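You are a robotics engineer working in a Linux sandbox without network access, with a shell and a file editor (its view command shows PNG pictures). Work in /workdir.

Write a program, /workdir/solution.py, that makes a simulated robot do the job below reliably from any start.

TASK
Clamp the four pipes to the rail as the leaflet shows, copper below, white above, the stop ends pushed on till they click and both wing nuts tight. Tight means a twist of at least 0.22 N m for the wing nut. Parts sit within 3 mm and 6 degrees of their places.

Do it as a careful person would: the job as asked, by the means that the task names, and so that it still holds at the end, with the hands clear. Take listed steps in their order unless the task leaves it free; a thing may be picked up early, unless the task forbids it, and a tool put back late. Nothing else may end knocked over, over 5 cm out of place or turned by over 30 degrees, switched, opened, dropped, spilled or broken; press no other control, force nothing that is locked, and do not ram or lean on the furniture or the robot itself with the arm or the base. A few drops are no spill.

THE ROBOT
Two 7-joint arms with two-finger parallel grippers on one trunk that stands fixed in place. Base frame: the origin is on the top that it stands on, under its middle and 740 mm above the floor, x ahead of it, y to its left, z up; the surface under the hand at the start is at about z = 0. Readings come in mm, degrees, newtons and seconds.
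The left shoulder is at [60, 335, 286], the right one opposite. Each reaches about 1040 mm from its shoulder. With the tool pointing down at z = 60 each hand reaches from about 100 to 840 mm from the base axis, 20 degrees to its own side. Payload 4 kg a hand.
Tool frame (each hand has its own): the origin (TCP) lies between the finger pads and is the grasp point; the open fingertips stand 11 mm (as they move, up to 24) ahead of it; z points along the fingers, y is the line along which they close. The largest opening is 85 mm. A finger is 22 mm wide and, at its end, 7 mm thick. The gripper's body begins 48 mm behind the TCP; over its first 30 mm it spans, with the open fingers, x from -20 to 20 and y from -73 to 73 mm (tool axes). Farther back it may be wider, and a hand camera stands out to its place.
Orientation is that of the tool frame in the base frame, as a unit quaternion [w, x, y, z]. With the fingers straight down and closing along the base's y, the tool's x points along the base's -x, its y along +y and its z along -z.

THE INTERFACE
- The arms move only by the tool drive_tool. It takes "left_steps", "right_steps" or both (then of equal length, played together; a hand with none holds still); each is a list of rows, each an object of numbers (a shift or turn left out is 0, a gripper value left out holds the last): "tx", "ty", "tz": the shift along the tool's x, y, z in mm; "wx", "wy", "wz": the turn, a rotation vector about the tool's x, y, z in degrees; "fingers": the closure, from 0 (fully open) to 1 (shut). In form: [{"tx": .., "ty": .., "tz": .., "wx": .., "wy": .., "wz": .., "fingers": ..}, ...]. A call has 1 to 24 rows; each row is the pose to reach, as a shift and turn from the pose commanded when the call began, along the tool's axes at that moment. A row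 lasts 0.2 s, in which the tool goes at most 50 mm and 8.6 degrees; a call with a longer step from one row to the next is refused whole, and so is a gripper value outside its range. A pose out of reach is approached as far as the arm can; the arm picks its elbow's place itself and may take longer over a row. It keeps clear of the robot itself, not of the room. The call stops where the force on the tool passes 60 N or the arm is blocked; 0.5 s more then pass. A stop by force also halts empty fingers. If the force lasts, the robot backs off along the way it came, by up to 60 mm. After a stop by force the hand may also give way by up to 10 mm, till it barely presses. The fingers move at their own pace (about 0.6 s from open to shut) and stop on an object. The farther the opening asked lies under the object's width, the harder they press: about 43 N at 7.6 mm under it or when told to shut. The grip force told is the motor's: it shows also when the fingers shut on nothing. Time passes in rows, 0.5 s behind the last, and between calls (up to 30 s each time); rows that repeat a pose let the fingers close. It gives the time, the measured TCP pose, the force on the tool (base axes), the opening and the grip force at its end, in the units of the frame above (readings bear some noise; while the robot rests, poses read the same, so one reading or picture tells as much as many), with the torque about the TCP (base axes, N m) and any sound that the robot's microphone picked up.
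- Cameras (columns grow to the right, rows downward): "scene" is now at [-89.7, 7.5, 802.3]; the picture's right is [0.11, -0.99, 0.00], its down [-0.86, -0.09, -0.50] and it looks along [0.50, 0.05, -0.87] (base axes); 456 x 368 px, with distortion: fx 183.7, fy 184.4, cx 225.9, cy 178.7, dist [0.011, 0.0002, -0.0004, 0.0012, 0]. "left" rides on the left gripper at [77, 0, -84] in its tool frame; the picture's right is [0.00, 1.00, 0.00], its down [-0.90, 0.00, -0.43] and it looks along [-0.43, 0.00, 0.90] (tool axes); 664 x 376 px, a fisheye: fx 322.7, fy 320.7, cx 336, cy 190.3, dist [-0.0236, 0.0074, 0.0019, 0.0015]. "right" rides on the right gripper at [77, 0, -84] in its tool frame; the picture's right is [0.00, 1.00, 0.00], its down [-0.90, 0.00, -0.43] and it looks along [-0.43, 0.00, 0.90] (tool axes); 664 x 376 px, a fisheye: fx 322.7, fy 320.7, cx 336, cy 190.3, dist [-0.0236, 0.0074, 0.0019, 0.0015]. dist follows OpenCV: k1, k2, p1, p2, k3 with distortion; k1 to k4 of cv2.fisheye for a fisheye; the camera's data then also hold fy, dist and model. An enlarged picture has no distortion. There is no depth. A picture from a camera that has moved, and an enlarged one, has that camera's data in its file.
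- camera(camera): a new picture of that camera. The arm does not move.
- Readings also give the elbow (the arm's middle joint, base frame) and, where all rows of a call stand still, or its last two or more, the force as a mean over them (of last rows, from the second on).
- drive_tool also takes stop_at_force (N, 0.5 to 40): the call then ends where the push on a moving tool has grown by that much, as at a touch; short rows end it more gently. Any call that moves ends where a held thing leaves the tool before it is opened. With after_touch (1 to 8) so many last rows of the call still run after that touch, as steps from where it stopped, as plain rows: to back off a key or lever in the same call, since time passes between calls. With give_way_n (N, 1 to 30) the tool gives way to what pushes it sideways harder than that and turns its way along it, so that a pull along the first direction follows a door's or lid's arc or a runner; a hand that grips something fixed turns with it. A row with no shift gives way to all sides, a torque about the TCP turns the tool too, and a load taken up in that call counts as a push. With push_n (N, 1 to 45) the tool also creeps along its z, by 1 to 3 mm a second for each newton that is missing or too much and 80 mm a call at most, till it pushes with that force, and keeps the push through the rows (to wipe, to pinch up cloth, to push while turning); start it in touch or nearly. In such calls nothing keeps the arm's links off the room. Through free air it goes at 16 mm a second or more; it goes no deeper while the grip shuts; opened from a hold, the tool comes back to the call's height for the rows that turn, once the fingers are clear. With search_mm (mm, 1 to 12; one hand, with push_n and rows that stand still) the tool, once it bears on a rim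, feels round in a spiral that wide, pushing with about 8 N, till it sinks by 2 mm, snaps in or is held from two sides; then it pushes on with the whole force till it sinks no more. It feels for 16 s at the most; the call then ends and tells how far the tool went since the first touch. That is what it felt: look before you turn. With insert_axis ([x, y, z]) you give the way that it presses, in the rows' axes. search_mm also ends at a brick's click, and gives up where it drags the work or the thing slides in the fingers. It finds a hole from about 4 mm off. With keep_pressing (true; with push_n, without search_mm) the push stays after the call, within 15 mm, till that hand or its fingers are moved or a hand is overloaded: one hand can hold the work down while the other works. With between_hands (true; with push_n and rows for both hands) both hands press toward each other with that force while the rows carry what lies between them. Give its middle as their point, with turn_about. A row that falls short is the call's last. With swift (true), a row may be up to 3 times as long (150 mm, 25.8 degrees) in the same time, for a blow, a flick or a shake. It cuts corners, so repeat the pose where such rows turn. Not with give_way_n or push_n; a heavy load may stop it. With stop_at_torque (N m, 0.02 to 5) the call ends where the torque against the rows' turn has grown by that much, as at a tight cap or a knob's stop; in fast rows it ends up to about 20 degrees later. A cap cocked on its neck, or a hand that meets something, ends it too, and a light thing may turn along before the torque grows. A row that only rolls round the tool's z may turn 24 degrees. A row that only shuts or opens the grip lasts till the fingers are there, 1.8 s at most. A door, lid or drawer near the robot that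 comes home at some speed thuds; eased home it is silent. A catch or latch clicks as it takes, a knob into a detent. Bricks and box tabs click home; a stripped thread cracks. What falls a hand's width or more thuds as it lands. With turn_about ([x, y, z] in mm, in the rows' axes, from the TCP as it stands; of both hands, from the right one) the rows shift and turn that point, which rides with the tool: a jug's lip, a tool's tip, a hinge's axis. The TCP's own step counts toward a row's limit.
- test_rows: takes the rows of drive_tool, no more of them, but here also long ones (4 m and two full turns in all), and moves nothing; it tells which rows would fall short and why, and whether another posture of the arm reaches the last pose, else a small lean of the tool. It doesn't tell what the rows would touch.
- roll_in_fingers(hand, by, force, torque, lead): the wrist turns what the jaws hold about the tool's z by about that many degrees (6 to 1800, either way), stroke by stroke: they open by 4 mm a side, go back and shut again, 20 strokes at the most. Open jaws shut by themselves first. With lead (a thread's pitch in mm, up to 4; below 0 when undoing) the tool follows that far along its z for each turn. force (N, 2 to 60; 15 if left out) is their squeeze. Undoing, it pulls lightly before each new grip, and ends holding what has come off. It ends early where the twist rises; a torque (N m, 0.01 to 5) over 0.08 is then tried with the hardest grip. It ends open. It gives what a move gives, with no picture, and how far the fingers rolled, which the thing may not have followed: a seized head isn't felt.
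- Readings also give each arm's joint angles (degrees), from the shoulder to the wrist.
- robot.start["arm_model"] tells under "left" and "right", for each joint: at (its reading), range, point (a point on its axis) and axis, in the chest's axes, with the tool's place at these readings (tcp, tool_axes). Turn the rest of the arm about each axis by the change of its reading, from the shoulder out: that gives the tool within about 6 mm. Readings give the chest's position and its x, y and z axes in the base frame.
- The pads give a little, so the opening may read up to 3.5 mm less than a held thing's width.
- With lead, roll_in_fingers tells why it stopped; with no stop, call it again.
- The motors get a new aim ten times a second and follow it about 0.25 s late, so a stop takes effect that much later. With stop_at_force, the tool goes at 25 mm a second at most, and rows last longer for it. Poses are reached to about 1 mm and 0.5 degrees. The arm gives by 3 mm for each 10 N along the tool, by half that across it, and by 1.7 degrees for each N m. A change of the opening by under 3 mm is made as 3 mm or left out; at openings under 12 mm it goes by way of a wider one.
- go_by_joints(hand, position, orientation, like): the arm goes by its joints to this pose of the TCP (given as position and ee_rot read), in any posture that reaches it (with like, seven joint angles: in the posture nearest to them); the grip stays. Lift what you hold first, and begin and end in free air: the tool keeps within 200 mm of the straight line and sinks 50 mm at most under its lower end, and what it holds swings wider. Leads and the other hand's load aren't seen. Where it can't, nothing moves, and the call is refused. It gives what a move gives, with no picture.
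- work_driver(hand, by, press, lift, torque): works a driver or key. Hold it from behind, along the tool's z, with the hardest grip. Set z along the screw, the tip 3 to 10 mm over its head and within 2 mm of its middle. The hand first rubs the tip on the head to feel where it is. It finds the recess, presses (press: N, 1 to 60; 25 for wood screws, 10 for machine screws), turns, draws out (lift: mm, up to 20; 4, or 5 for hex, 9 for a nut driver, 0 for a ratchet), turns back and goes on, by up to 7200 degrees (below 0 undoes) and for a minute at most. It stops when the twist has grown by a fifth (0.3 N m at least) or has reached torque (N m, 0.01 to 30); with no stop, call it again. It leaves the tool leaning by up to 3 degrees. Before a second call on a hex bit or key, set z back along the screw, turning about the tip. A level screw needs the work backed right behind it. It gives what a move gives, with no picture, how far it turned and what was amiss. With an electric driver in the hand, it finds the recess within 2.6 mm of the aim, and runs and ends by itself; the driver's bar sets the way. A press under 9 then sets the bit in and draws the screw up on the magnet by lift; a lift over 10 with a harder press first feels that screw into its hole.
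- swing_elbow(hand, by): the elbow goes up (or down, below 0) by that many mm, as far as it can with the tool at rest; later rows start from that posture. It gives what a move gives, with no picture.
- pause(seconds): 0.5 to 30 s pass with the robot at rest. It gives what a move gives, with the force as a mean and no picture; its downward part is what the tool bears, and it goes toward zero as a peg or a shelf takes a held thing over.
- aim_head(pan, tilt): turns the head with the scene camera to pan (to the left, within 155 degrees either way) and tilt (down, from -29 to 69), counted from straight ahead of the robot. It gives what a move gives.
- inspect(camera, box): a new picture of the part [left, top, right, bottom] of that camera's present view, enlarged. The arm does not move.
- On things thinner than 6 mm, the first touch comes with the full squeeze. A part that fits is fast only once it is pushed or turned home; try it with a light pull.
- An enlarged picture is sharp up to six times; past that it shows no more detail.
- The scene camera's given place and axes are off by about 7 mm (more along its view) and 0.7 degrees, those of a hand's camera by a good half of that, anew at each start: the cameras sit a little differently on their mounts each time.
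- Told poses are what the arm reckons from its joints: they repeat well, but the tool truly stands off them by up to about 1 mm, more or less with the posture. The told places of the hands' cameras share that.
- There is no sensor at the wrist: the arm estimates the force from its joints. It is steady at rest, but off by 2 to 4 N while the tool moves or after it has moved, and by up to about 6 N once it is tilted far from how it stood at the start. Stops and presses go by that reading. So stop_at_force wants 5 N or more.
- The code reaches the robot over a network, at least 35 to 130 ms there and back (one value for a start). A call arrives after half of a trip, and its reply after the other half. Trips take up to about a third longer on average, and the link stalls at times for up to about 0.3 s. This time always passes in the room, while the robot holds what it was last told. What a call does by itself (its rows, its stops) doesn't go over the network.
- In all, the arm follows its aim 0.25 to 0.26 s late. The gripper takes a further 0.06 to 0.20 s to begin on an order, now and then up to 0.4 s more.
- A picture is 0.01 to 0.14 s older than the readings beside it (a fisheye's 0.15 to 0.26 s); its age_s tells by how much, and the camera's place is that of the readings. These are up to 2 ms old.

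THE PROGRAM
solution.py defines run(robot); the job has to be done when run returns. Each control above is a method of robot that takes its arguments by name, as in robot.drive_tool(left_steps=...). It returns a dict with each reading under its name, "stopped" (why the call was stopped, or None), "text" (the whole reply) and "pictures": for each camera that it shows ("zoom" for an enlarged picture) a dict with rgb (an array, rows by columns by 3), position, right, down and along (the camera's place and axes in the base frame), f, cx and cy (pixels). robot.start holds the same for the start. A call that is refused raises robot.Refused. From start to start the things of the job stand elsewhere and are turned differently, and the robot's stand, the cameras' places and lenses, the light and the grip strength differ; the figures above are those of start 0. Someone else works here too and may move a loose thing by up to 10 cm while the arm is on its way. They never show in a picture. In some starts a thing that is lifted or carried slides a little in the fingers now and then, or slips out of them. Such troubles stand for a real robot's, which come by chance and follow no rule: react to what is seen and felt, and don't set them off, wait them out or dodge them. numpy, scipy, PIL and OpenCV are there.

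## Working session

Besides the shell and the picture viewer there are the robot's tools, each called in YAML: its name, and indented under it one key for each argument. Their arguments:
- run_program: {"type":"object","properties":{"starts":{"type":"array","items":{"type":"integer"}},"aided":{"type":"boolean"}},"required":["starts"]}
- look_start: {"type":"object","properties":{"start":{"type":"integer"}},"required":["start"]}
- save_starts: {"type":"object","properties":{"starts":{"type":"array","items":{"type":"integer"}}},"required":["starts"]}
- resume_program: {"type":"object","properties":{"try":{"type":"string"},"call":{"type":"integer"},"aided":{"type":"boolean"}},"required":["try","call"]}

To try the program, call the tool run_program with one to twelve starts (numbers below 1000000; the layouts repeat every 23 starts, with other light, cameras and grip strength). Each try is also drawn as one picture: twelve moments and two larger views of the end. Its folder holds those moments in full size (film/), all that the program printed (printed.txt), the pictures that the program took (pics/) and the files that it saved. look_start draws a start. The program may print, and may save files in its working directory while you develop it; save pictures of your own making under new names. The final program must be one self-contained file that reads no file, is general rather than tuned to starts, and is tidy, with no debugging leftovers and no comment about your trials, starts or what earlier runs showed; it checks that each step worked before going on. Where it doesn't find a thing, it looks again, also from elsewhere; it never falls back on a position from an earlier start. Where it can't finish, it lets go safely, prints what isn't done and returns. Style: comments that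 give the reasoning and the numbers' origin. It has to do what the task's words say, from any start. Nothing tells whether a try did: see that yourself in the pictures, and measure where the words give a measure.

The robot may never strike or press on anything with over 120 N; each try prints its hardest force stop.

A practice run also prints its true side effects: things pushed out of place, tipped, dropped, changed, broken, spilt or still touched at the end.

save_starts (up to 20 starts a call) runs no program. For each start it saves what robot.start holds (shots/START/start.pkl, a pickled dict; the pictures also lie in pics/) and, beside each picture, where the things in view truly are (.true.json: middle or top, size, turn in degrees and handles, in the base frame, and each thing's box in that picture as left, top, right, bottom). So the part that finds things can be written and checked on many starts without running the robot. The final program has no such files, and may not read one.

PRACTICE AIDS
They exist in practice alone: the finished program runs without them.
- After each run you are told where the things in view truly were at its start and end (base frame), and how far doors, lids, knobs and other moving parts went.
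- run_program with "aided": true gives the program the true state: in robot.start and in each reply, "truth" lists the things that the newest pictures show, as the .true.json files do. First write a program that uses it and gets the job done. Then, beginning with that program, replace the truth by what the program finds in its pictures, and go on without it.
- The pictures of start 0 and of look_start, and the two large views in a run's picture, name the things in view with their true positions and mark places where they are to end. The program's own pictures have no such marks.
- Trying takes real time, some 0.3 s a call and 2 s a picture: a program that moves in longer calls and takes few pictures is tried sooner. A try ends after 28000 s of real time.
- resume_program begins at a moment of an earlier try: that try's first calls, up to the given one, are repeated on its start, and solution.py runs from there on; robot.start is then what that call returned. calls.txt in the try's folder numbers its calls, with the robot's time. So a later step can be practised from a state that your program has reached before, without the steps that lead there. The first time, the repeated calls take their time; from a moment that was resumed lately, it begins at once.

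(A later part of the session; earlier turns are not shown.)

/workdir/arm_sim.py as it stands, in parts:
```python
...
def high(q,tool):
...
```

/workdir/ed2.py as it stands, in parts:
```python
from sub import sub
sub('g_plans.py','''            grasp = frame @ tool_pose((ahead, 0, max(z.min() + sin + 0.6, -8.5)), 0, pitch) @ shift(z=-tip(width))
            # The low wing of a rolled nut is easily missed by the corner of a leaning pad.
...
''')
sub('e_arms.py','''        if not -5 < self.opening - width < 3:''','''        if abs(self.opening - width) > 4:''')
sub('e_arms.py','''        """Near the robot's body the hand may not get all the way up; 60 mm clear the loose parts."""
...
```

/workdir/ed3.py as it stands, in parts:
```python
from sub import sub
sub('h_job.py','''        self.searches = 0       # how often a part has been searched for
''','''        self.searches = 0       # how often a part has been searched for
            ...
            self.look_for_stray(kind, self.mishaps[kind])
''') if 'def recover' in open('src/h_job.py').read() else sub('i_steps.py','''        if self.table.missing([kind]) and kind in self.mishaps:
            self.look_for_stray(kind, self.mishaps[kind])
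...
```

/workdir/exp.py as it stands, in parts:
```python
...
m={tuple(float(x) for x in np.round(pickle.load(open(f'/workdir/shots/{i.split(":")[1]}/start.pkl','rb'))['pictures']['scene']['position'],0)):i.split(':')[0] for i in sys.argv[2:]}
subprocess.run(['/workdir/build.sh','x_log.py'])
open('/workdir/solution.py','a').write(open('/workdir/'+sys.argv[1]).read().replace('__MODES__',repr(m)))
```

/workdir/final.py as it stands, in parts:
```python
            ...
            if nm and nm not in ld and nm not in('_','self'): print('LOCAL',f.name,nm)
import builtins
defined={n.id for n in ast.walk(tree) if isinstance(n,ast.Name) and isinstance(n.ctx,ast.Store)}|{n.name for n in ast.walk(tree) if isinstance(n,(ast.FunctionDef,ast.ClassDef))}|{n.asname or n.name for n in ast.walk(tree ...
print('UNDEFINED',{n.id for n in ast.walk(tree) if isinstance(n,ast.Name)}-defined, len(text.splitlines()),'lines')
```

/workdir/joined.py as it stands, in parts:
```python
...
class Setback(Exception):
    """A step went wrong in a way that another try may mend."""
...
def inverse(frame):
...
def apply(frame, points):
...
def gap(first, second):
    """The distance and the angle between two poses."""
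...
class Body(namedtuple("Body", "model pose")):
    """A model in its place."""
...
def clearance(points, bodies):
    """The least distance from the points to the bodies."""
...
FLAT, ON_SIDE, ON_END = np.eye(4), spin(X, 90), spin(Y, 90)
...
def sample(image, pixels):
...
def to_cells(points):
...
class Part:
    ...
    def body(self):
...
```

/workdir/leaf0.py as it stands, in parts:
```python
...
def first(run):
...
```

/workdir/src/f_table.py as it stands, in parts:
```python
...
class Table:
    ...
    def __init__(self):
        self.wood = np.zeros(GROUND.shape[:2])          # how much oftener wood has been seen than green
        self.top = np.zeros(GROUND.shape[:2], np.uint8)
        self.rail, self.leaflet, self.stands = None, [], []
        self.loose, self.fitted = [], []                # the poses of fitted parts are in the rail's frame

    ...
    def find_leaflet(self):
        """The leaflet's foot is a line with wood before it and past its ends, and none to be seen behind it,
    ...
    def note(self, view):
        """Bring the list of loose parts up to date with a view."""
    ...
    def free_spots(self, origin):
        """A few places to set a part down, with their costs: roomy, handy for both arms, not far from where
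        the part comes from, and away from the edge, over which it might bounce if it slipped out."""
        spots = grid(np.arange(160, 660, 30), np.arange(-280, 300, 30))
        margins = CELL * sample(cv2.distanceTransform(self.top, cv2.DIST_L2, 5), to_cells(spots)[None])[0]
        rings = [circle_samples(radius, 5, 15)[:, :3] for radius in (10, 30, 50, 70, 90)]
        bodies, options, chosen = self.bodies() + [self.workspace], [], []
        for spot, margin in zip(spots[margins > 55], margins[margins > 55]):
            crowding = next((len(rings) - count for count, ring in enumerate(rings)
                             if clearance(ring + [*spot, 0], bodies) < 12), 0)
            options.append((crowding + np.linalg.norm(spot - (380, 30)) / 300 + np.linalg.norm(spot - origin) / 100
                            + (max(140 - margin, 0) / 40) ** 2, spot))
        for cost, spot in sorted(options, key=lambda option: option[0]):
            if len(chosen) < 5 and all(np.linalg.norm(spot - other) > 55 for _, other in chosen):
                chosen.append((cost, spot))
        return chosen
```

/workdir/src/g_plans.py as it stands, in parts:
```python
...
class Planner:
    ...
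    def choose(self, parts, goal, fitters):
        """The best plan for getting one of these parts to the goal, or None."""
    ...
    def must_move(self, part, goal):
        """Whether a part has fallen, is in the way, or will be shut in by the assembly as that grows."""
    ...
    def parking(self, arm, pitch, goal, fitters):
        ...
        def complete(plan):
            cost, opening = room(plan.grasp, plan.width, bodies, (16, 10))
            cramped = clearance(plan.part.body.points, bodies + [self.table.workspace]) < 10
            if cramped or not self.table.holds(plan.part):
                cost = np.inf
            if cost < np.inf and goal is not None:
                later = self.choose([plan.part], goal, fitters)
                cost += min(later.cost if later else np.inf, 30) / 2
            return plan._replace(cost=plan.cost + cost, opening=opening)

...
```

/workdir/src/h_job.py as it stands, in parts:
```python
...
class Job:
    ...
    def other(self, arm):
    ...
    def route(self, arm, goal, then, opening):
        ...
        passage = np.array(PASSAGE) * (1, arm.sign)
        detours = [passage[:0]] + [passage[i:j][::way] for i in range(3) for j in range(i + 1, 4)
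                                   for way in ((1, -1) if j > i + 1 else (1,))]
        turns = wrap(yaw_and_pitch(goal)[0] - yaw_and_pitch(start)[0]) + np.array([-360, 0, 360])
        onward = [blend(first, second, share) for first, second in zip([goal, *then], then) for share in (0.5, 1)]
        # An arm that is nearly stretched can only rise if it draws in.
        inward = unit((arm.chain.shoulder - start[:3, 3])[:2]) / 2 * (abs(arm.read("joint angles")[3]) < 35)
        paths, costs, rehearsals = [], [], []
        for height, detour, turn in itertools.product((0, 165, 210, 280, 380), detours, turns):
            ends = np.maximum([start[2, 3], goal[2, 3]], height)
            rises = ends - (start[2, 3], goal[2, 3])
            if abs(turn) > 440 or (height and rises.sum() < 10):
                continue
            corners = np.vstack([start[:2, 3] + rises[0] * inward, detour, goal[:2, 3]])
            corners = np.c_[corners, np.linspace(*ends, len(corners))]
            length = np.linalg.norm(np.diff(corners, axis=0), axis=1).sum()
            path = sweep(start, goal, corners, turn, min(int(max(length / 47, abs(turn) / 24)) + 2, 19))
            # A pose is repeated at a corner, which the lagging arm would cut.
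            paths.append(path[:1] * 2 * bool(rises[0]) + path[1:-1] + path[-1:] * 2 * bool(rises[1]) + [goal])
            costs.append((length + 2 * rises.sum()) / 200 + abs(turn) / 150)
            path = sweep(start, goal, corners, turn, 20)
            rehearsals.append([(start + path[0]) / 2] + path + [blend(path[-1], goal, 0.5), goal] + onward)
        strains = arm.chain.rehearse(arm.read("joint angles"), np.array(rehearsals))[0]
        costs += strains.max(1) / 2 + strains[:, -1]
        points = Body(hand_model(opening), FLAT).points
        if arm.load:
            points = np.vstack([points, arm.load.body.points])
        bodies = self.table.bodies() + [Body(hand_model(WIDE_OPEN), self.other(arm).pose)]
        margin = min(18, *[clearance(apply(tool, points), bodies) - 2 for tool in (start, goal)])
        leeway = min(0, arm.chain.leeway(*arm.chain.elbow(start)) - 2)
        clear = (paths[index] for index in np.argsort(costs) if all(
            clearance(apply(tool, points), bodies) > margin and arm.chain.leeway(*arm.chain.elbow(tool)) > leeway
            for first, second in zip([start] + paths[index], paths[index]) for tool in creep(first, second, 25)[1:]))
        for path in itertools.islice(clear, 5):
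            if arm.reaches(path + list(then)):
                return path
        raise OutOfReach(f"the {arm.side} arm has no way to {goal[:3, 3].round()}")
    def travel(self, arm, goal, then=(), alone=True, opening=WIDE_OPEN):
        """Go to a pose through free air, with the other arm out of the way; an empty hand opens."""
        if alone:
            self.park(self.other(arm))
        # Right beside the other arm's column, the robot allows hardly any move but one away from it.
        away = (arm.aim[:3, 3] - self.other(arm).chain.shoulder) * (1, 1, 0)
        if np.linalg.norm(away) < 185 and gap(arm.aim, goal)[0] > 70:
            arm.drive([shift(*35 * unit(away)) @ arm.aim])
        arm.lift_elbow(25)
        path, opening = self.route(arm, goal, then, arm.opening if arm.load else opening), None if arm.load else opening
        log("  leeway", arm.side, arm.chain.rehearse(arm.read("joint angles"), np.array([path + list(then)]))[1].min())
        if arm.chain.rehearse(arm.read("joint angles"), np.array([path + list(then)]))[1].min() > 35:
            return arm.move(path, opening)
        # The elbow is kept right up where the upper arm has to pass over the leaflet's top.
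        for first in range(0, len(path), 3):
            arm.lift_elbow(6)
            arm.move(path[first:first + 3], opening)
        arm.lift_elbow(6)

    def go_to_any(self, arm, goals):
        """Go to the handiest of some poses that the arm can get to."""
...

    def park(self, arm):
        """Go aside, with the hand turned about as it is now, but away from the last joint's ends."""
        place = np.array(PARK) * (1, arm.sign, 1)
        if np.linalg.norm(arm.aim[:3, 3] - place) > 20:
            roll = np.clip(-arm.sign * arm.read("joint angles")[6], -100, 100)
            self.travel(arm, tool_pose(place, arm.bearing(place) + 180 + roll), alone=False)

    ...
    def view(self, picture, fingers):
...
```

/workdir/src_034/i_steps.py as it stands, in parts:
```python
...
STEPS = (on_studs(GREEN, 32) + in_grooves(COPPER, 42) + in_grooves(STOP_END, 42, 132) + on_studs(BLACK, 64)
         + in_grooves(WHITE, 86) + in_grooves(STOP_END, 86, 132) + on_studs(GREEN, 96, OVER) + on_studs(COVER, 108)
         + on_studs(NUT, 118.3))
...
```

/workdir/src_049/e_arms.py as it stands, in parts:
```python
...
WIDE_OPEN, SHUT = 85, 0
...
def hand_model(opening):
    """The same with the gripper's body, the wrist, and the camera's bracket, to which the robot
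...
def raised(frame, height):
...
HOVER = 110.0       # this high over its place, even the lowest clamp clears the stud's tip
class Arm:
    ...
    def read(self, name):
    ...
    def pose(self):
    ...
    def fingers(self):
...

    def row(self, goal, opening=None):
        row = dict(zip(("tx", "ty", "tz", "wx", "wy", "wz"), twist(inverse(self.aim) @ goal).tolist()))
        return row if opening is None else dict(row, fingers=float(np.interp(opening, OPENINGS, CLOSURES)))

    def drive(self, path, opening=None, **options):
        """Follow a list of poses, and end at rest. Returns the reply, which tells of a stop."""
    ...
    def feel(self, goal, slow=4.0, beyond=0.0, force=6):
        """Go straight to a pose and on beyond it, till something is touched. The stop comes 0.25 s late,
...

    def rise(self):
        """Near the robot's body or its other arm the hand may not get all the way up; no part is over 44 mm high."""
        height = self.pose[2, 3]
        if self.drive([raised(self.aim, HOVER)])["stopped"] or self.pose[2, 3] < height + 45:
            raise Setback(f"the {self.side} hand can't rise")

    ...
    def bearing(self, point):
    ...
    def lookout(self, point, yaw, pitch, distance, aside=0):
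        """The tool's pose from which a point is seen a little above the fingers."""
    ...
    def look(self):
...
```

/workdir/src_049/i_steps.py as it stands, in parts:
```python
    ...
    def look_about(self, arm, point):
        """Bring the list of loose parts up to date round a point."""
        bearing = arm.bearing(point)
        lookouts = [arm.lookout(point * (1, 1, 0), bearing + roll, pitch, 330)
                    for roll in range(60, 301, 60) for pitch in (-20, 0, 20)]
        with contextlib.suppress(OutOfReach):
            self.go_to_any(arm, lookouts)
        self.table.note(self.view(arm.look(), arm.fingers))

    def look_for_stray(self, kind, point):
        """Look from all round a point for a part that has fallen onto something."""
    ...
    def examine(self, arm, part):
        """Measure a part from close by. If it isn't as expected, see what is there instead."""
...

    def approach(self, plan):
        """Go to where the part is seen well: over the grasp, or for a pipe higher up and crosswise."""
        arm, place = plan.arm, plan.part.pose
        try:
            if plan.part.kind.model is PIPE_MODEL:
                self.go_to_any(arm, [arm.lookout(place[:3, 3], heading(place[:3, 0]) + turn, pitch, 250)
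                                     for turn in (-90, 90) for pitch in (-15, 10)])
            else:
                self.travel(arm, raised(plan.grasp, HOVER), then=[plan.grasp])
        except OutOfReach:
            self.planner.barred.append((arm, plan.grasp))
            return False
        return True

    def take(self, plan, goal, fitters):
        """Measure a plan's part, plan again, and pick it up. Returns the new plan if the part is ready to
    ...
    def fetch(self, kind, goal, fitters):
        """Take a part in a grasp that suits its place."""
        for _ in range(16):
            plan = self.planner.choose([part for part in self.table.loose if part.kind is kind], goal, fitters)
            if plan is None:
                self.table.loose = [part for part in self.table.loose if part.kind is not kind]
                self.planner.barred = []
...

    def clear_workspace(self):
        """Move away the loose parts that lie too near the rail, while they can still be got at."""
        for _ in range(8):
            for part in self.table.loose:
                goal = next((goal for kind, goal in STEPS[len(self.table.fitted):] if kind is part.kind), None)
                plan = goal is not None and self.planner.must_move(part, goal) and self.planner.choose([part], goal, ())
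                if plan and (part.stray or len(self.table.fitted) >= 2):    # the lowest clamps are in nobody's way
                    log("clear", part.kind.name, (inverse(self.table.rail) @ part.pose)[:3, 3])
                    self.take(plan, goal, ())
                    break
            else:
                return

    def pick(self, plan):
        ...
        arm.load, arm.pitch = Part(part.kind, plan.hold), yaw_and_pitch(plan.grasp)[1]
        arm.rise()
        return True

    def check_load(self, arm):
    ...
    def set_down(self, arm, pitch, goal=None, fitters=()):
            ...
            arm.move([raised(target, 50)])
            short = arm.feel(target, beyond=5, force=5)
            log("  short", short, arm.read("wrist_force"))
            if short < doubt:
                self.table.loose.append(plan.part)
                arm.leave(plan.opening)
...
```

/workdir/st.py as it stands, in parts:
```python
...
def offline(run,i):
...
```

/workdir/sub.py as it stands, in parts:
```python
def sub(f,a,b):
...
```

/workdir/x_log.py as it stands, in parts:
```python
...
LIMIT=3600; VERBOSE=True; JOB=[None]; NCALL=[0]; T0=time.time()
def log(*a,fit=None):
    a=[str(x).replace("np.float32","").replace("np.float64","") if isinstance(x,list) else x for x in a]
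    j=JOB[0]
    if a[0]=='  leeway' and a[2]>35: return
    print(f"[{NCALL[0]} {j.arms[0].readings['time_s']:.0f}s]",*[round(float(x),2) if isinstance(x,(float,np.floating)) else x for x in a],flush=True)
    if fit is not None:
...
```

```bash
cd /workdir && cat > ed.py <<'E'
from sub import sub
# arms
sub('e_arms.py','''    def row(self, goal, opening=None):
''','''    def outline(self, opening):
        """Points all over the hand and its load, in the tool's frame."""
        points = Body(hand_model(opening), FLAT).points
        return np.vstack([points, self.load.body.points]) if self.load else points

    def row(self, goal, opening=None):
''')
sub('e_arms.py','''    def rise(self):
        """Near the robot's body or its other arm the hand may not get all the way up; no part is over 44 mm high."""
        height = self.pose[2, 3]
        if self.drive([raised(self.aim, HOVER)])["stopped"] or self.pose[2, 3] < height + 45:
''','''    def rise(self, height=HOVER):
        """Near the robot's body or its other arm the hand may not get all the way up; no part is over 44 mm high."""
        start = self.pose[2, 3]
        if self.drive([raised(self.aim, height)])["stopped"] or self.pose[2, 3] < start + 45:
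''')
sub('h_job.py','''        points = Body(hand_model(opening), FLAT).points
        if arm.load:
            points = np.vstack([points, arm.load.body.points])
        bodies = self.table.bodies() + [Body(hand_model(WIDE_OPEN), self.other(arm).pose)]
''','''        points, bodies = arm.outline(opening), self.table.bodies() + [Body(hand_model(WIDE_OPEN), self.other(arm).pose)]
''')
sub('h_job.py','(0, 165, 210, 280, 380)','(0, 125, 165, 210, 280, 380)')
sub('h_job.py','''    def park(self, arm):
''','''    def go_over(self, arm, point, pitches, distance):
        """Go to where the camera sees a point of the table, from any side."""
        self.go_to_any(arm, [arm.lookout(point * (1, 1, 0), arm.bearing(point) + roll, pitch, distance)
                             for roll in range(60, 301, 60) for pitch in pitches])

    def carrying_height(self, arm, tool):
        """How far to lift a part that is only moved across the table. It is to clear the other parts,
        yet not to fall far if it slips out."""
        points, bodies = apply(tool, arm.outline(arm.opening)), self.table.bodies()
        return next((height for height in (60, 85) if clearance(points + height * Z, bodies) > 20), HOVER)

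    def park(self, arm):
''')
sub('i_steps.py','''        bearing = arm.bearing(point)
        lookouts = [arm.lookout(point * (1, 1, 0), bearing + roll, pitch, 330)
                    for roll in range(60, 301, 60) for pitch in (-20, 0, 20)]
        with contextlib.suppress(OutOfReach):
            self.go_to_any(arm, lookouts)
''','''        with contextlib.suppress(OutOfReach):
            self.go_over(arm, point, (-20, 0, 20), 330)
''')
sub('i_steps.py','''    def approach(self, plan):
''','''    def look_closer(self, part):
        """Examine a part from nearly straight above, with whichever hand gets there."""
        for arm in sorted(self.arms, key=lambda arm: gap(arm.aim, part.pose)[0]):
            with contextlib.suppress(OutOfReach):
                self.go_over(arm, part.pose[:3, 3], (-20, -5), 280)
                return self.examine(arm, part)
        return False

    def plan_for(self, parts, goal, fitters):
        """The best plan for one of some parts, or None. From afar a part may be misplaced by 15 mm,
        and so only seem to leave no room for the fingers."""
        plan = self.planner.choose(parts, goal, fitters)
        for part in parts:
            if plan is None and part.trust < 1 and part in self.table.loose and self.look_closer(part):
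                plan = self.planner.choose([part], goal, fitters)
        return plan

    def approach(self, plan):
''')
sub('i_steps.py','''            plan = self.planner.choose([part for part in self.table.loose if part.kind is kind], goal, fitters)
''','''            plan = self.plan_for([part for part in self.table.loose if part.kind is kind], goal, fitters)
''')
sub('i_steps.py','''        for _ in range(8):
            for part in self.table.loose:
                goal = next((goal for kind, goal in STEPS[len(self.table.fitted):] if kind is part.kind), None)
                plan = goal is not None and self.planner.must_move(part, goal) and self.planner.choose([part], goal, ())
                if plan and (part.stray or len(self.table.fitted) >= 2):    # the lowest clamps are in nobody's way
                    log("clear", part.kind.name, (inverse(self.table.rail) @ part.pose)[:3, 3])
                    self.take(plan, goal, ())
                    break
            else:
                return
''','''        goals, stuck = dict(reversed(STEPS[len(self.table.fitted):])), []
        for _ in range(12):
            part = next((part for part in self.table.loose if part.kind in goals and part not in stuck
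                         and (part.stray or len(self.table.fitted) >= 2)    # the lowest clamps are in nobody's way
                         and self.planner.must_move(part, goals[part.kind])), None)
            if part is None:
                return
            log("clear", part.kind.name, (inverse(self.table.rail) @ part.pose)[:3, 3], part.trust)
            if plan := self.plan_for([part], goals[part.kind], ()):
                self.take(plan, goals[part.kind], ())
            else:
                log("STUCK")
                stuck.append(part)
''')
sub('i_steps.py','''        arm.rise()
        return True
''','''        arm.rise(self.carrying_height(arm, arm.aim) if plan.placement is None else HOVER)
        return True
''')
sub('i_steps.py','''                self.travel(arm, raised(plan.grasp, HOVER), then=[plan.grasp])
            except OutOfReach:
                self.planner.barred.append((arm, plan.grasp))
                continue
''','''                self.travel(arm, raised(plan.grasp, self.carrying_height(arm, plan.grasp)), then=[plan.grasp])
            except OutOfReach:
                self.planner.barred.append((arm, plan.grasp))
                continue
''')
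sub('i_steps.py','''            short = arm.feel(target, beyond=5, force=5)
            log("  short", short, arm.read("wrist_force"))
            if short < doubt:
''','''            short = arm.feel(target, beyond=7, force=5)
            log("  short", short, arm.read("wrist_force"))
            if -6 < short < doubt:  # it bears on the table, rather than on nothing or on another thing
''')
sub('i_steps.py','''            self.table.note(self.view(arm.look(), arm.fingers))
            self.planner.barred.append((arm, plan.grasp))
        raise Setback("there is no room''','''            self.table.note(self.view(arm.look(), arm.fingers))
            self.table.unfit.append(plan.part.body)
        raise Setback("there is no room''')
sub('f_table.py','''        self.loose, self.fitted = [], []  ''','''        self.unfit = []                                 # bodies in the places where a part couldn't be set down
        self.loose, self.fitted = [], []  ''')
sub('f_table.py','''self.bodies() + [self.workspace], [], []''','''self.bodies() + self.unfit + [self.workspace], [], []''')
sub('g_plans.py','''bodies + [self.table.workspace]) < 10''','''bodies + self.table.unfit + [self.table.workspace]) < 10''')
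sub('h_job.py','''        log("  leeway", arm.side,''','''        log("  carry", arm.load and max(tool[2, 3] for tool in path).round(), len(path))
        log("  leeway", arm.side,''')
s=open('x_log.py').read()
s=s.replace("    if a[0]=='  leeway' and a[2]>35: return\n","    if a[0]=='  leeway' and a[2]>35 or a[0]=='  carry' and not a[1]: return\n")
s=s.replace("def log(*a,fit=None):","import builtins\ndef print(*a,**k):\n    with open('log.txt','a') as f: builtins.print(*a,file=f)\n    if str(a[0]).startswith(('Setback','SETBACK','Giving')) or 'DONE' in a[1:2] or 'STUCK' in a[1:2]: builtins.print(NCALL[0],*a)\ndef log(*a,fit=None):",1)
open('x_log.py','w').write(s)
E
python ed.py && cat final.py | head -40 && ./build.sh x_log.py && cat > t.py <<'E'
exec(open("/workdir/leaf0.py").read().split("if __name__=='__main__':\n  for run in sys")[0])
for run in ['035_start16','044_start118','047_start147','043_start67','038_start22','048_start172']:
    j=first(run); j.table.find_leaflet(); T=j.table; k=offline(run,0)
    ys=np.arange(0,-700,-3.); v=sample(T.top,to_cells(apply(T.rail,np.c_[0*ys,ys,0*ys]))[None])[0]
    print(run,int(-ys[np.argmin(v)]) if v.min()==0 else 999,np.round(gap(T.rail,k.table.rail)),[np.round(gap(b.pose,k.table.leaflet[0].pose)) for b in T.leaflet])
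E
python t.py
```

```text
# final.py : build solution.py without the logging
import glob,re,ast,collections
text=''.join(open(f).read() for f in sorted(glob.glob('/workdir/src/*.py')))
text=''.join(l for l in text.splitlines(True) if not re.match(r'\s*(log|keep_sighting)\(',l))
open('/workdir/solution.py','w').write(text)
tree=ast.parse(text)
for i,l in enumerate(text.splitlines(),1):
    if len(l)>120 or l!=l.rstrip(): print('LONG',i,l)
used=collections.Counter(n.id for n in ast.walk(tree) if isinstance(n,ast.Name) and isinstance(n.ctx,ast.Load))
used+=collections.Counter(n.attr for n in ast.walk(tree) if isinstance(n,ast.Attribute) and isinstance(n.ctx,ast.Load))
for n in ast.walk(tree):
    name=n.name if isinstance(n,(ast.FunctionDef,ast.ClassDef)) else n.id if isinstance(n,ast.Name) and isinstance(n.ctx,ast.Store) else n.attr if isinstance(n,ast.Attribute) and isinstance(n.ctx,ast.Store) else (n.asname or n.name) if isinstance(n,ast.alias) else n.arg if isinstance(n,ast.arg) else None
    if name and not used[name] and name not in('_','run','__init__'): print('UNUSED',name,getattr(n,'lineno',''))
for f in ast.walk(tree):
    if isinstance(f,ast.FunctionDef):
        ld={n.id for n in ast.walk(f) if isinstance(n,ast.Name) and isinstance(n.ctx,ast.Load)}
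        for n in ast.walk(f):
            nm=n.id if isinstance(n,ast.Name) and isinstance(n.ctx,ast.Store) else n.arg if isinstance(n,ast.arg) else None
            if nm and nm not in ld and nm not in('_','self'): print('LOCAL',f.name,nm)
import builtins
defined={n.id for n in ast.walk(tree) if isinstance(n,ast.Name) and isinstance(n.ctx,ast.Store)}|{n.name for n in ast.walk(tree) if isinstance(n,(ast.FunctionDef,ast.ClassDef))}|{n.asname or n.name for n in ast.walk(tree) if isinstance(n,ast.alias)}|{n.arg for n in ast.walk(tree) if isinstance(n,ast.arg)}|set(dir(builtins))|{n.name for n in ast.walk(tree) if isinstance(n,ast.ExceptHandler)}
print('UNDEFINED',{n.id for n in ast.walk(tree) if isinstance(n,ast.Name)}-defined, len(text.splitlines()),'lines')
2427 solution.py
035_start16 252 [5. 1.] [array([5., 1.])]
044_start118 258 [4. 0.] [array([7., 2.])]
047_start147 255 [3. 0.] [array([4., 0.])]
043_start67 252 [6. 0.] [array([6., 0.])]
038_start22 252 [4. 0.] [array([23.,  2.])]
048_start172 252 [5. 0.] [array([12.,  1.])]
```

run_program:
  starts: [182,185,186,187,188,205,206]

```text
start 182: the program ran to its end; ended at 1621 s after 898 calls; force stops 0; side effects: none; picture: runs/050_start182/film.png
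truly, at the start (base frame, mm): green clamp half middle [587.0, -90.0, 10.0], turned -143.0 degrees; black middle clamp middle [442.0, 116.0, 22.0], turned 35.0 degrees; green clamp half middle [134.0, 70.0, 10.0], turned 122.0 degrees; clamp cover plate middle [264.0, 167.0, 16.0], turned 106.0 degrees; green clamp half middle [223.0, 315.0, 10.0], turned -47.0 degrees; black middle clamp middle [214.0, 43.0, 22.0], turned 139.0 degrees; green clamp half middle [71.0, 171.0, 10.0], turned 134.0 degrees; clamp cover plate middle [245.0, 233.0, 16.0], turned 106.0 degrees; copper pipe length middle [619.0, -226.0, 25.0], turned 135.0 degrees; copper pipe length middle [661.0, -268.0, 25.0], turned 135.0 degrees; white pipe length middle [704.0, -311.0, 25.0], turned 135.0 degrees; white pipe length middle [746.0, -354.0, 25.0], turned 135.0 degrees; wing nut middle [406.0, 44.0, 9.0], turned -19.0 degrees; wing nut middle [301.0, 10.0, 9.0], turned -95.0 degrees; pipe stop end middle [539.0, 0.0, 14.0], turned -70.0 degrees; pipe stop end middle [364.0, 82.0, 14.0], turned 136.0 degrees
truly, at the end (base frame, mm): green clamp half middle [477.0, -138.0, 32.0], turned -45.0 degrees; black middle clamp middle [478.0, -138.0, 64.0], turned -45.0 degrees; green clamp half middle [478.0, -137.0, 96.0], turned 135.0 degrees; clamp cover plate middle [478.0, -137.0, 108.0], turned -45.0 degrees; green clamp half middle [357.0, -17.0, 32.0], turned -45.0 degrees; black middle clamp middle [357.0, -17.0, 64.0], turned 135.0 degrees; green clamp half middle [358.0, -17.0, 96.0], turned 135.0 degrees; clamp cover plate middle [358.0, -18.0, 108.0], turned 135.0 degrees; copper pipe length middle [434.0, -60.0, 42.0], turned 45.0 degrees; copper pipe length middle [399.0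, -95.0, 42.0], turned 45.0 degrees; white pipe length middle [435.0, -59.0, 86.0], turned 45.0 degrees; white pipe length middle [400.0, -95.0, 86.0], turned 45.0 degrees; wing nut middle [477.0, -138.0, 121.0], turned -135.0 degrees; wing nut middle [357.0, -18.0, 121.0], turned 145.0 degrees; pipe stop end middle [341.0, 34.0, 42.0], turned 45.0 degrees; pipe stop end middle [306.0, -1.0, 86.0], turned -134.0 degrees
898 [898 1621s] DONE

start 185: the program ran to its end; ended at 1538 s after 887 calls; force stops 0; side effects: none; picture: runs/050_start185/film.png
truly, at the start (base frame, mm): green clamp half middle [285.0, 78.0, 10.0], turned -74.0 degrees; black middle clamp middle [211.0, -157.0, 22.0], turned 112.0 degrees; green clamp half middle [164.0, 93.0, 10.0], turned 121.0 degrees; clamp cover plate middle [296.0, 264.0, 16.0], turned 138.0 degrees; green clamp half middle [355.0, 185.0, 10.0], turned 145.0 degrees; black middle clamp middle [-34.0, 225.0, 22.0], turned -61.0 degrees; green clamp half middle [133.0, 227.0, 10.0], turned 116.0 degrees; clamp cover plate middle [245.0, 310.0, 16.0], turned 138.0 degrees; copper pipe length middle [642.0, -230.0, 25.0], turned 146.0 degrees; copper pipe length middle [691.0, -263.0, 25.0], turned 146.0 degrees; white pipe length middle [741.0, -297.0, 25.0], turned 146.0 degrees; white pipe length middle [790.0, -331.0, 25.0], turned 146.0 degrees; wing nut middle [619.0, -93.0, 9.0], turned -104.0 degrees; wing nut middle [388.0, 128.0, 9.0], turned -19.0 degrees; pipe stop end middle [495.0, -226.0, 14.0], turned -176.0 degrees; pipe stop end middle [520.0, 40.0, 14.0], turned -95.0 degrees
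truly, at the end (base frame, mm): green clamp half middle [478.0, -138.0, 32.0], turned -45.0 degrees; black middle clamp middle [477.0, -138.0, 64.0], turned -45.0 degrees; green clamp half middle [477.0, -138.0, 96.0], turned 135.0 degrees; clamp cover plate middle [477.0, -138.0, 108.0], turned 135.0 degrees; green clamp half middle [357.0, -17.0, 32.0], turned 135.0 degrees; black middle clamp middle [357.0, -18.0, 64.0], turned -45.0 degrees; green clamp half middle [357.0, -18.0, 96.0], turned 135.0 degrees; clamp cover plate middle [358.0, -17.0, 108.0], turned 134.0 degrees; copper pipe length middle [435.0, -59.0, 42.0], turned 45.0 degrees; copper pipe length middle [400.0, -95.0, 42.0], turned 45.0 degrees; white pipe length middle [434.0, -59.0, 86.0], turned 45.0 degrees; white pipe length middle [399.0, -95.0, 86.0], turned 45.0 degrees; wing nut middle [357.0, -18.0, 121.0], turned 145.0 degrees; wing nut middle [477.0, -138.0, 121.0], turned 178.0 degrees; pipe stop end middle [306.0, -2.0, 86.0], turned -135.0 degrees; pipe stop end middle [342.0, 34.0, 42.0], turned 45.0 degrees
485 Setback: the stop end slipped out of the right hand.
783 Setback: the wing nut slipped out of the left hand.
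887 [887 1538s] DONE

start 186: the program ran to its end; ended at 1704 s after 913 calls; force stops 0; side effects: none; picture: runs/050_start186/film.png
truly, at the start (base frame, mm): green clamp half middle [162.0, -9.0, 10.0], turned 128.0 degrees; black middle clamp middle [235.0, -81.0, 22.0], turned -169.0 degrees; green clamp half middle [128.0, 52.0, 10.0], turned 127.0 degrees; clamp cover plate middle [279.0, 124.0, 16.0], turned 109.0 degrees; green clamp half middle [306.0, 24.0, 10.0], turned 159.0 degrees; black middle clamp middle [495.0, 77.0, 22.0], turned 9.0 degrees; green clamp half middle [100.0, 170.0, 10.0], turned 122.0 degrees; clamp cover plate middle [257.0, 188.0, 16.0], turned 109.0 degrees; copper pipe length middle [643.0, -301.0, 25.0], turned 147.0 degrees; copper pipe length middle [693.0, -335.0, 25.0], turned 147.0 degrees; white pipe length middle [743.0, -368.0, 25.0], turned 147.0 degrees; white pipe length middle [793.0, -401.0, 25.0], turned 147.0 degrees; wing nut middle [315.0, -201.0, 9.0], turned -51.0 degrees; wing nut middle [197.0, 236.0, 9.0], turned -93.0 degrees; pipe stop end middle [548.0, -250.0, 14.0], turned 134.0 degrees; pipe stop end middle [757.0, -155.0, 14.0], turned 8.0 degrees
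truly, at the end (base frame, mm): green clamp half middle [357.0, -89.0, 32.0], turned 135.0 degrees; black middle clamp middle [356.0, -89.0, 64.0], turned -45.0 degrees; green clamp half middle [477.0, -209.0, 96.0], turned 134.0 degrees; clamp cover plate middle [357.0, -88.0, 108.0], turned -45.0 degrees; green clamp half middle [477.0, -209.0, 32.0], turned 135.0 degrees; black middle clamp middle [477.0, -209.0, 64.0], turned -45.0 degrees; green clamp half middle [357.0, -88.0, 96.0], turned -45.0 degrees; clamp cover plate middle [476.0, -208.0, 108.0], turned 135.0 degrees; copper pipe length middle [435.0, -131.0, 42.0], turned 45.0 degrees; copper pipe length middle [399.0, -166.0, 42.0], turned 45.0 degrees; white pipe length middle [435.0, -131.0, 86.0], turned 45.0 degrees; white pipe length middle [399.0, -166.0, 86.0], turned 45.0 degrees; wing nut middle [357.0, -88.0, 121.0], turned 154.0 degrees; wing nut middle [477.0, -209.0, 121.0], turned 17.0 degrees; pipe stop end middle [342.0, -38.0, 42.0], turned -135.0 degrees; pipe stop end middle [306.0, -73.0, 86.0], turned -135.0 degrees
630 Setback: the cover came to rest -4 mm off its height.
913 [913 1704s] DONE

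start 187: the program ran to its end; ended at 1625 s after 898 calls; force stops 0; side effects: none; picture: runs/050_start187/film.png
truly, at the start (base frame, mm): green clamp half middle [228.0, 73.0, 10.0], turned -108.0 degrees; black middle clamp middle [144.0, -6.0, 22.0], turned -15.0 degrees; green clamp half middle [128.0, 100.0, 10.0], turned 130.0 degrees; clamp cover plate middle [70.0, 184.0, 16.0], turned 139.0 degrees; green clamp half middle [130.0, 241.0, 10.0], turned 51.0 degrees; green clamp half middle [-64.0, 106.0, 10.0], turned 121.0 degrees; clamp cover plate middle [18.0, 228.0, 16.0], turned 139.0 degrees; copper pipe length middle [491.0, -287.0, 25.0], turned 126.0 degrees; copper pipe length middle [527.0, -335.0, 25.0], turned 126.0 degrees; white pipe length middle [562.0, -384.0, 25.0], turned 126.0 degrees; white pipe length middle [597.0, -432.0, 25.0], turned 126.0 degrees; wing nut middle [48.0, -115.0, 9.0], turned -174.0 degrees; wing nut middle [489.0, -131.0, 9.0], turned -117.0 degrees; pipe stop end middle [589.0, -141.0, 14.0], turned -130.0 degrees; pipe stop end middle [335.0, -311.0, 14.0], turned 22.0 degrees; pipe stop end middle [281.0, 3.0, 14.0], turned -119.0 degrees
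truly, at the end (base frame, mm): green clamp half middle [336.0, -208.0, 32.0], turned -45.0 degrees; black middle clamp middle [337.0, -209.0, 64.0], turned -45.0 degrees; green clamp half middle [337.0, -209.0, 96.0], turned 135.0 degrees; clamp cover plate middle [337.0, -209.0, 108.0], turned -45.0 degrees; green clamp half middle [216.0, -88.0, 32.0], turned 135.0 degrees; black middle clamp middle [216.0, -88.0, 64.0], turned 135.0 degrees; green clamp half middle [216.0, -88.0, 96.0], turned 135.0 degrees; clamp cover plate middle [217.0, -88.0, 108.0], turned -45.0 degrees; copper pipe length middle [294.0, -131.0, 42.0], turned 45.0 degrees; copper pipe length middle [258.0, -166.0, 42.0], turned 45.0 degrees; white pipe length middle [258.0, -165.0, 86.0], turned 45.0 degrees; white pipe length middle [294.0, -130.0, 86.0], turned 45.0 degrees; wing nut middle [216.0, -88.0, 121.0], turned 83.0 degrees; wing nut middle [336.0, -209.0, 121.0], turned 55.0 degrees; pipe stop end middle [165.0, -72.0, 86.0], turned 45.0 degrees; pipe stop end middle [201.0, -38.0, 42.0], turned 45.0 degrees
579 Setback: the right arm has no way to [221. -83. 173.].
898 [898 1625s] DONE

start 188: the program ran to its end; ended at 1809 s after 996 calls; force stops 0; side effects: none; picture: runs/050_start188/film.png
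truly, at the start (base frame, mm): green clamp half middle [251.0, 354.0, 10.0], turned -68.0 degrees; black middle clamp middle [243.0, -5.0, 22.0], turned 122.0 degrees; green clamp half middle [102.0, 87.0, 10.0], turned 154.0 degrees; clamp cover plate middle [301.0, 143.0, 16.0], turned 107.0 degrees; green clamp half middle [480.0, 72.0, 10.0], turned -43.0 degrees; black middle clamp middle [129.0, -19.0, 22.0], turned -58.0 degrees; green clamp half middle [86.0, 173.0, 10.0], turned 121.0 degrees; clamp cover plate middle [281.0, 208.0, 16.0], turned 107.0 degrees; copper pipe length middle [687.0, -178.0, 25.0], turned 110.0 degrees; copper pipe length middle [707.0, -235.0, 25.0], turned 110.0 degrees; white pipe length middle [727.0, -291.0, 25.0], turned 110.0 degrees; white pipe length middle [747.0, -348.0, 25.0], turned 110.0 degrees; wing nut middle [551.0, -158.0, 9.0], turned 89.0 degrees; wing nut middle [490.0, 172.0, 9.0], turned -107.0 degrees; pipe stop end middle [585.0, 62.0, 14.0], turned 43.0 degrees; pipe stop end middle [347.0, -194.0, 14.0], turned 116.0 degrees
truly, at the end (base frame, mm): green clamp half middle [478.0, -138.0, 32.0], turned 135.0 degrees; black middle clamp middle [478.0, -138.0, 64.0], turned 135.0 degrees; green clamp half middle [477.0, -137.0, 96.0], turned 135.0 degrees; clamp cover plate middle [477.0, -137.0, 108.0], turned -45.0 degrees; green clamp half middle [358.0, -18.0, 32.0], turned -45.0 degrees; black middle clamp middle [358.0, -17.0, 64.0], turned -45.0 degrees; green clamp half middle [357.0, -17.0, 96.0], turned 135.0 degrees; clamp cover plate middle [357.0, -16.0, 108.0], turned -45.0 degrees; copper pipe length middle [436.0, -60.0, 42.0], turned 45.0 degrees; copper pipe length middle [400.0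, -95.0, 42.0], turned 45.0 degrees; white pipe length middle [434.0, -59.0, 86.0], turned 45.0 degrees; white pipe length middle [400.0, -96.0, 86.0], turned -135.0 degrees; wing nut middle [477.0, -138.0, 121.0], turned 20.0 degrees; wing nut middle [357.0, -18.0, 121.0], turned -106.0 degrees; pipe stop end middle [307.0, -1.0, 42.0], turned -135.0 degrees; pipe stop end middle [342.0, 33.0, 42.0], turned -135.0 degrees
78 Setback: the right hand closed to 0 mm instead of 30.
97 Setback: the green clamp half slipped out of the right hand.
435 Setback: the black clamp slipped out of the right hand.
493 Setback: the white pipe slipped out of the right hand.
890 Setback: the wing nut slipped out of the right hand.
996 [996 1808s] DONE

start 205: the program ran to its end; ended at 1557 s after 881 calls; force stops 0; side effects: none; picture: runs/050_start205/film.png
truly, at the start (base frame, mm): green clamp half middle [587.0, -90.0, 10.0], turned -143.0 degrees; black middle clamp middle [442.0, 116.0, 22.0], turned 35.0 degrees; green clamp half middle [134.0, 70.0, 10.0], turned 122.0 degrees; clamp cover plate middle [264.0, 167.0, 16.0], turned 106.0 degrees; green clamp half middle [223.0, 315.0, 10.0], turned -47.0 degrees; black middle clamp middle [214.0, 43.0, 22.0], turned 139.0 degrees; green clamp half middle [71.0, 171.0, 10.0], turned 134.0 degrees; clamp cover plate middle [245.0, 233.0, 16.0], turned 106.0 degrees; copper pipe length middle [619.0, -226.0, 25.0], turned 135.0 degrees; copper pipe length middle [661.0, -268.0, 25.0], turned 135.0 degrees; white pipe length middle [704.0, -311.0, 25.0], turned 135.0 degrees; white pipe length middle [746.0, -354.0, 25.0], turned 135.0 degrees; wing nut middle [406.0, 44.0, 9.0], turned -19.0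 degrees; wing nut middle [301.0, 10.0, 9.0], turned -95.0 degrees; pipe stop end middle [539.0, 0.0, 14.0], turned -70.0 degrees; pipe stop end middle [364.0, 82.0, 14.0], turned 136.0 degrees
truly, at the end (base frame, mm): green clamp half middle [478.0, -138.0, 32.0], turned -45.0 degrees; black middle clamp middle [478.0, -138.0, 64.0], turned -45.0 degrees; green clamp half middle [477.0, -138.0, 96.0], turned 135.0 degrees; clamp cover plate middle [477.0, -138.0, 108.0], turned 135.0 degrees; green clamp half middle [357.0, -18.0, 32.0], turned -45.0 degrees; black middle clamp middle [357.0, -17.0, 64.0], turned 135.0 degrees; green clamp half middle [357.0, -18.0, 96.0], turned 135.0 degrees; clamp cover plate middle [357.0, -17.0, 108.0], turned 135.0 degrees; copper pipe length middle [435.0, -60.0, 42.0], turned 45.0 degrees; copper pipe length middle [399.0, -95.0, 42.0], turned 45.0 degrees; white pipe length middle [435.0, -60.0, 86.0], turned 45.0 degrees; white pipe length middle [399.0, -95.0, 86.0], turned 45.0 degrees; wing nut middle [477.0, -138.0, 121.0], turned -114.0 degrees; wing nut middle [357.0, -18.0, 121.0], turned -173.0 degrees; pipe stop end middle [306.0, -2.0, 42.0], turned 44.0 degrees; pipe stop end middle [341.0, 33.0, 42.0], turned -134.0 degrees
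881 [881 1557s] DONE

start 206: the program ran to its end; ended at 1513 s after 837 calls; force stops 0; side effects: none; picture: runs/050_start206/film.png
truly, at the start (base frame, mm): green clamp half middle [365.0, 81.0, 10.0], turned -48.0 degrees; black middle clamp middle [270.0, -16.0, 22.0], turned -77.0 degrees; green clamp half middle [160.0, 101.0, 10.0], turned 135.0 degrees; clamp cover plate middle [268.0, 188.0, 16.0], turned 124.0 degrees; green clamp half middle [364.0, 167.0, 10.0], turned -46.0 degrees; black middle clamp middle [205.0, 48.0, 22.0], turned 136.0 degrees; green clamp half middle [75.0, 123.0, 10.0], turned 123.0 degrees; clamp cover plate middle [231.0, 245.0, 16.0], turned 124.0 degrees; copper pipe length middle [615.0, -336.0, 25.0], turned 139.0 degrees; copper pipe length middle [660.0, -375.0, 25.0], turned 139.0 degrees; white pipe length middle [705.0, -415.0, 25.0], turned 139.0 degrees; white pipe length middle [750.0, -454.0, 25.0], turned 139.0 degrees; wing nut middle [597.0, -95.0, 9.0], turned 145.0 degrees; wing nut middle [534.0, -32.0, 9.0], turned 143.0 degrees; pipe stop end middle [437.0, 7.0, 14.0], turned -62.0 degrees; pipe stop end middle [483.0, -328.0, 14.0], turned 46.0 degrees
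truly, at the end (base frame, mm): green clamp half middle [478.0, -208.0, 32.0], turned -45.0 degrees; black middle clamp middle [478.0, -208.0, 64.0], turned -45.0 degrees; green clamp half middle [478.0, -209.0, 96.0], turned 135.0 degrees; clamp cover plate middle [478.0, -208.0, 108.0], turned 134.0 degrees; green clamp half middle [358.0, -88.0, 32.0], turned -45.0 degrees; black middle clamp middle [357.0, -88.0, 64.0], turned 135.0 degrees; green clamp half middle [357.0, -88.0, 96.0], turned -45.0 degrees; clamp cover plate middle [357.0, -88.0, 108.0], turned 135.0 degrees; copper pipe length middle [435.0, -130.0, 42.0], turned 45.0 degrees; copper pipe length middle [400.0, -165.0, 42.0], turned 45.0 degrees; white pipe length middle [435.0, -130.0, 86.0], turned 45.0 degrees; white pipe length middle [400.0, -166.0, 86.0], turned 45.0 degrees; wing nut middle [477.0, -209.0, 121.0], turned -119.0 degrees; wing nut middle [357.0, -88.0, 121.0], turned 42.0 degrees; pipe stop end middle [342.0, -37.0, 42.0], turned 45.0 degrees; pipe stop end middle [307.0, -73.0, 86.0], turned -135.0 degrees
837 [837 1513s] DONE
```

```bash
cd /workdir; cp -r src src_050; for f in runs/050_*/log.txt; do echo $f $(awk '/set down/{s=1} s&&/carry/{printf "%d/%d ", $4,$5; s=0}' $f); done; for s in 185 186 187 188; do echo == $s; grep -B7 -A1 "SETBACK" runs/050_start$s/log.txt | grep -v "^Setback" | cut -c1-170; done
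```

```text
runs/050_start182/log.txt 86/9 90/4 94/3 86/9 86/10 86/4 91/1 86/2 87/12
runs/050_start185/log.txt 86/9 86/1 86/1 107/7 91/3 91/1 84/2 84/4
runs/050_start186/log.txt 125/8 98/2 86/3 125/10 86/4 188/8 120/4 280/22
runs/050_start187/log.txt 100/3 165/9 86/1 86/2 86/8 182/6 85/2 165/10
runs/050_start188/log.txt 117/1 86/1 88/3 98/2 86/6 86/2 86/9 86/7 111/3 109/2
runs/050_start205/log.txt 86/5 90/4 94/4 86/1 86/9 86/4 84/1 87/2 86/2
runs/050_start206/log.txt 98/4 86/1 86/6 86/10 86/6 84/5 109/3
== 185
[474 824s] examine stop end 1.0 [ 0.75  1.96  0.   -0.    0.    0.33]
[474 824s] pick right stop end 12.37 [ 488.68 -281.64   30.83] [-150.33    0.  ] 48 False
[478 830s]   short 0.07 [ 0.9 -1.7  2.7]
[480 833s] set down 8.36 [ 430.  -280.    14.8] [-210.   -0.]
[481 833s]   carry 91.0 3
[483 842s] in hand stop end 0.95 [-0.19 -0.04  0.09  0.   -0.06 -0.  ] 28
[485 846s] SETBACK the stop end slipped out of the right hand
[495 858s] review stop end 0.24 0.91 [-6.04 -0.34 -0.   -0.    0.    0.18]
--
[769 1335s] in hand wing nut 0.94 [-1.35  0.18 -0.6  -0.   -0.87  0.  ] 42
[771 1340s]   short -1.57 [-0.8  3.6  0.7]
[776 1348s] examine wing nut 0.98 [-0.25  2.76  0.    0.   -0.    0.17]
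[776 1348s] pick left wing nut 2.34 [611.16 -67.48  27.18] [-209.58    0.  ] 38 True
[780 1355s]   short -0.08 [-0.7  2.2 -0.4]
   !! 783 drive_tool None stopped in row 4 (left hand): the held thing left the tool; the commanded pose is now the measured one
[783 1358s] SETBACK the wing nut slipped out of the left hand
[793 1370s] review wing nut 0.21 0.99 [ 0.26 -0.15  1.64  0.    0.    8.94]
== 186
[619 1175s]   carry 159.0 9
[622 1183s] in hand cover 0.89 [-1.44 -0.54  0.68 -0.   -0.71  0.  ] 30
[625 1189s]   entry [0. 0.] 4.76 [-5.7 -2.  11.1]
[627 1190s] in hand cover 0.98 [-1.51 -0.4   1.08  0.   -3.13 -0.  ] 30
[629 1194s]   entry [1.3 0. ] -0.45 [-3.2  0.   2.9]
[630 1196s]   seat -3.52 [-2.1 -0.7  0.6]
[630 1196s] SETBACK the cover came to rest -4 mm off its height
[633 1199s] set down 4.97 [400.  50.   2.] [-150.     -3.84]
== 187
[572 1046s]   short -0.12 [2.7 1.1 0.6]
   ?? 575 right hand would fall short: row 10, 11, 12, 13, 14, 15, 16, 17, 18, 19, 20 (row 10: the arm would meet the robot's body; short by 10.0 mm and 10.0 degrees; ano
   ?? 576 right hand would fall short: row 9, 10, 11, 12, 13, 14, 15, 16, 17, 18, 19, 20 (row 9: joint 6, 7 at its end (1 is at the shoulder); short by 8.0 mm and 9.0 deg
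   ?? 577 right hand would fall short: row 10, 11, 12, 13, 14, 15, 16, 17, 18, 19, 20 (row 10: the arm would meet the robot's body; short by 9.0 mm and 9.0 degrees; anoth
   ?? 578 right hand would fall short: row 10, 11, 12, 13, 14, 15, 16, 17, 18, 19, 20 (row 10: joint 6, 7 at its end (1 is at the shoulder); short by 9.0 mm and 5.0 degre
   ?? 579 right hand would fall short: row 12, 13, 14, 15, 16, 17, 18, 19, 20 (row 12: joint 6, 7 at its end (1 is at the shoulder); short by 4.0 mm and 3.0 degrees; anot
[579 1049s] SETBACK the right arm has no way to [221. -83. 173.]
[582 1060s] set down 4.23 [190. 110.  10.] [-150.   30.]
== 188
[69 149s]   white pipe [ 748. -347.   25.] 0.79
[69 149s]   white pipe [ 727. -291.   25.] 0.76
SAVED 0 call 69 cpu 77 wall 303
[72 161s] examine green clamp half 0.96 [-0.87  0.38  0.   -0.    0.    0.16]
[72 161s] pick right green clamp half 2.75 [457.57  48.52  30.93] [-133.36    0.  ] 50 True
[76 170s]   short 0.17 [-0.5  1.   0.9]
[78 172s] SETBACK the right hand closed to 0 mm instead of 30
[88 185s] review green clamp half 0.27 0.0 [ 0.71 -0.42  0.11  0.08 -0.2   2.46]
[91 190s] examine green clamp half 0.98 [-0.43 -0.91 -0.   -0.    0.    0.12]
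[91 190s] pick right green clamp half 2.75 [490.33 -10.59  30.93] [-134.22    0.  ] 50 True
[95 198s]   short 0.27 [0.2 1.2 1.6]
   !! 97 drive_tool None stopped in row 4 (right hand): the held thing left the tool; the commanded pose is now the measured one
[97 202s] SETBACK the green clamp half slipped out of the right hand
[107 213s] review green clamp half 0.26 0.0 [ 0.68 -0.55  0.06  0.05 -0.17  2.68]
--
[426 790s] review black clamp 0.89 0.97 [-0.39 -0.14 -0.21  0.19  0.4  -0.54]
SAVED 7 call 426 cpu 194 wall 1084
[429 794s] examine black clamp 0.99 [ 0.65  0.12 -0.   -0.    0.   -0.14]
[429 794s] pick right black clamp 1.28 [132.9  -16.08  47.96] [-148.18   15.  ] 50 True
[433 801s]   short -0.06 [0.2 1.3 1.5]
   !! 435 drive_tool None stopped in row 4 (right hand): the held thing left the tool; the commanded pose is now the measured one
[435 803s] SETBACK the black clamp slipped out of the right hand
[445 812s] review black clamp 0.27 0.04 [-0.31  0.21 -0.25  0.05 -0.56 -0.42]
--
[484 874s] review white pipe 0.75 0.91 [ 1.52 -0.43  0.    0.    0.   -0.06]
SAVED 9 call 484 cpu 204 wall 1178
[487 878s] examine white pipe 0.76 [-0.03  1.56 -0.    0.    0.   -0.25]
[487 878s] pick right white pipe 0.98 [ 748.12 -348.95   38.19] [-160.75    0.  ] 42 True
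[491 888s]   short 0.01 [-0.5  0.9  1.4]
   !! 493 drive_tool thud stopped in row 4 (right hand): the held thing left the tool; the commanded pose is now the measured one
[493 891s] SETBACK the white pipe slipped out of the right hand
[503 902s] review white pipe 0.21 0.14 [18.64 -0.2  -0.   -0.   -0.   -0.19]
--
[875 1585s] in hand wing nut 0.9 [-1.24 -0.41  0.65  0.   -0.73 -0.  ] 42
[877 1590s]   short -0.41 [0.5 0.4 1.7]
[883 1601s] examine wing nut 0.96 [ 0.05  3.32 -0.    0.    0.    0.37]
[883 1601s] pick right wing nut 2.21 [431.55 137.07  27.18] [-150.83    0.  ] 38 True
[887 1608s]   short -0.08 [0.  0.6 0.7]
   !! 890 drive_tool None stopped in row 4 (right hand): the held thing left the tool; the commanded pose is now the measured one
[890 1612s] SETBACK the wing nut slipped out of the right hand
[900 1626s] review wing nut 0.22 0.96 [ 0.23  0.45 -2.95 -0.    0.    3.35]
```

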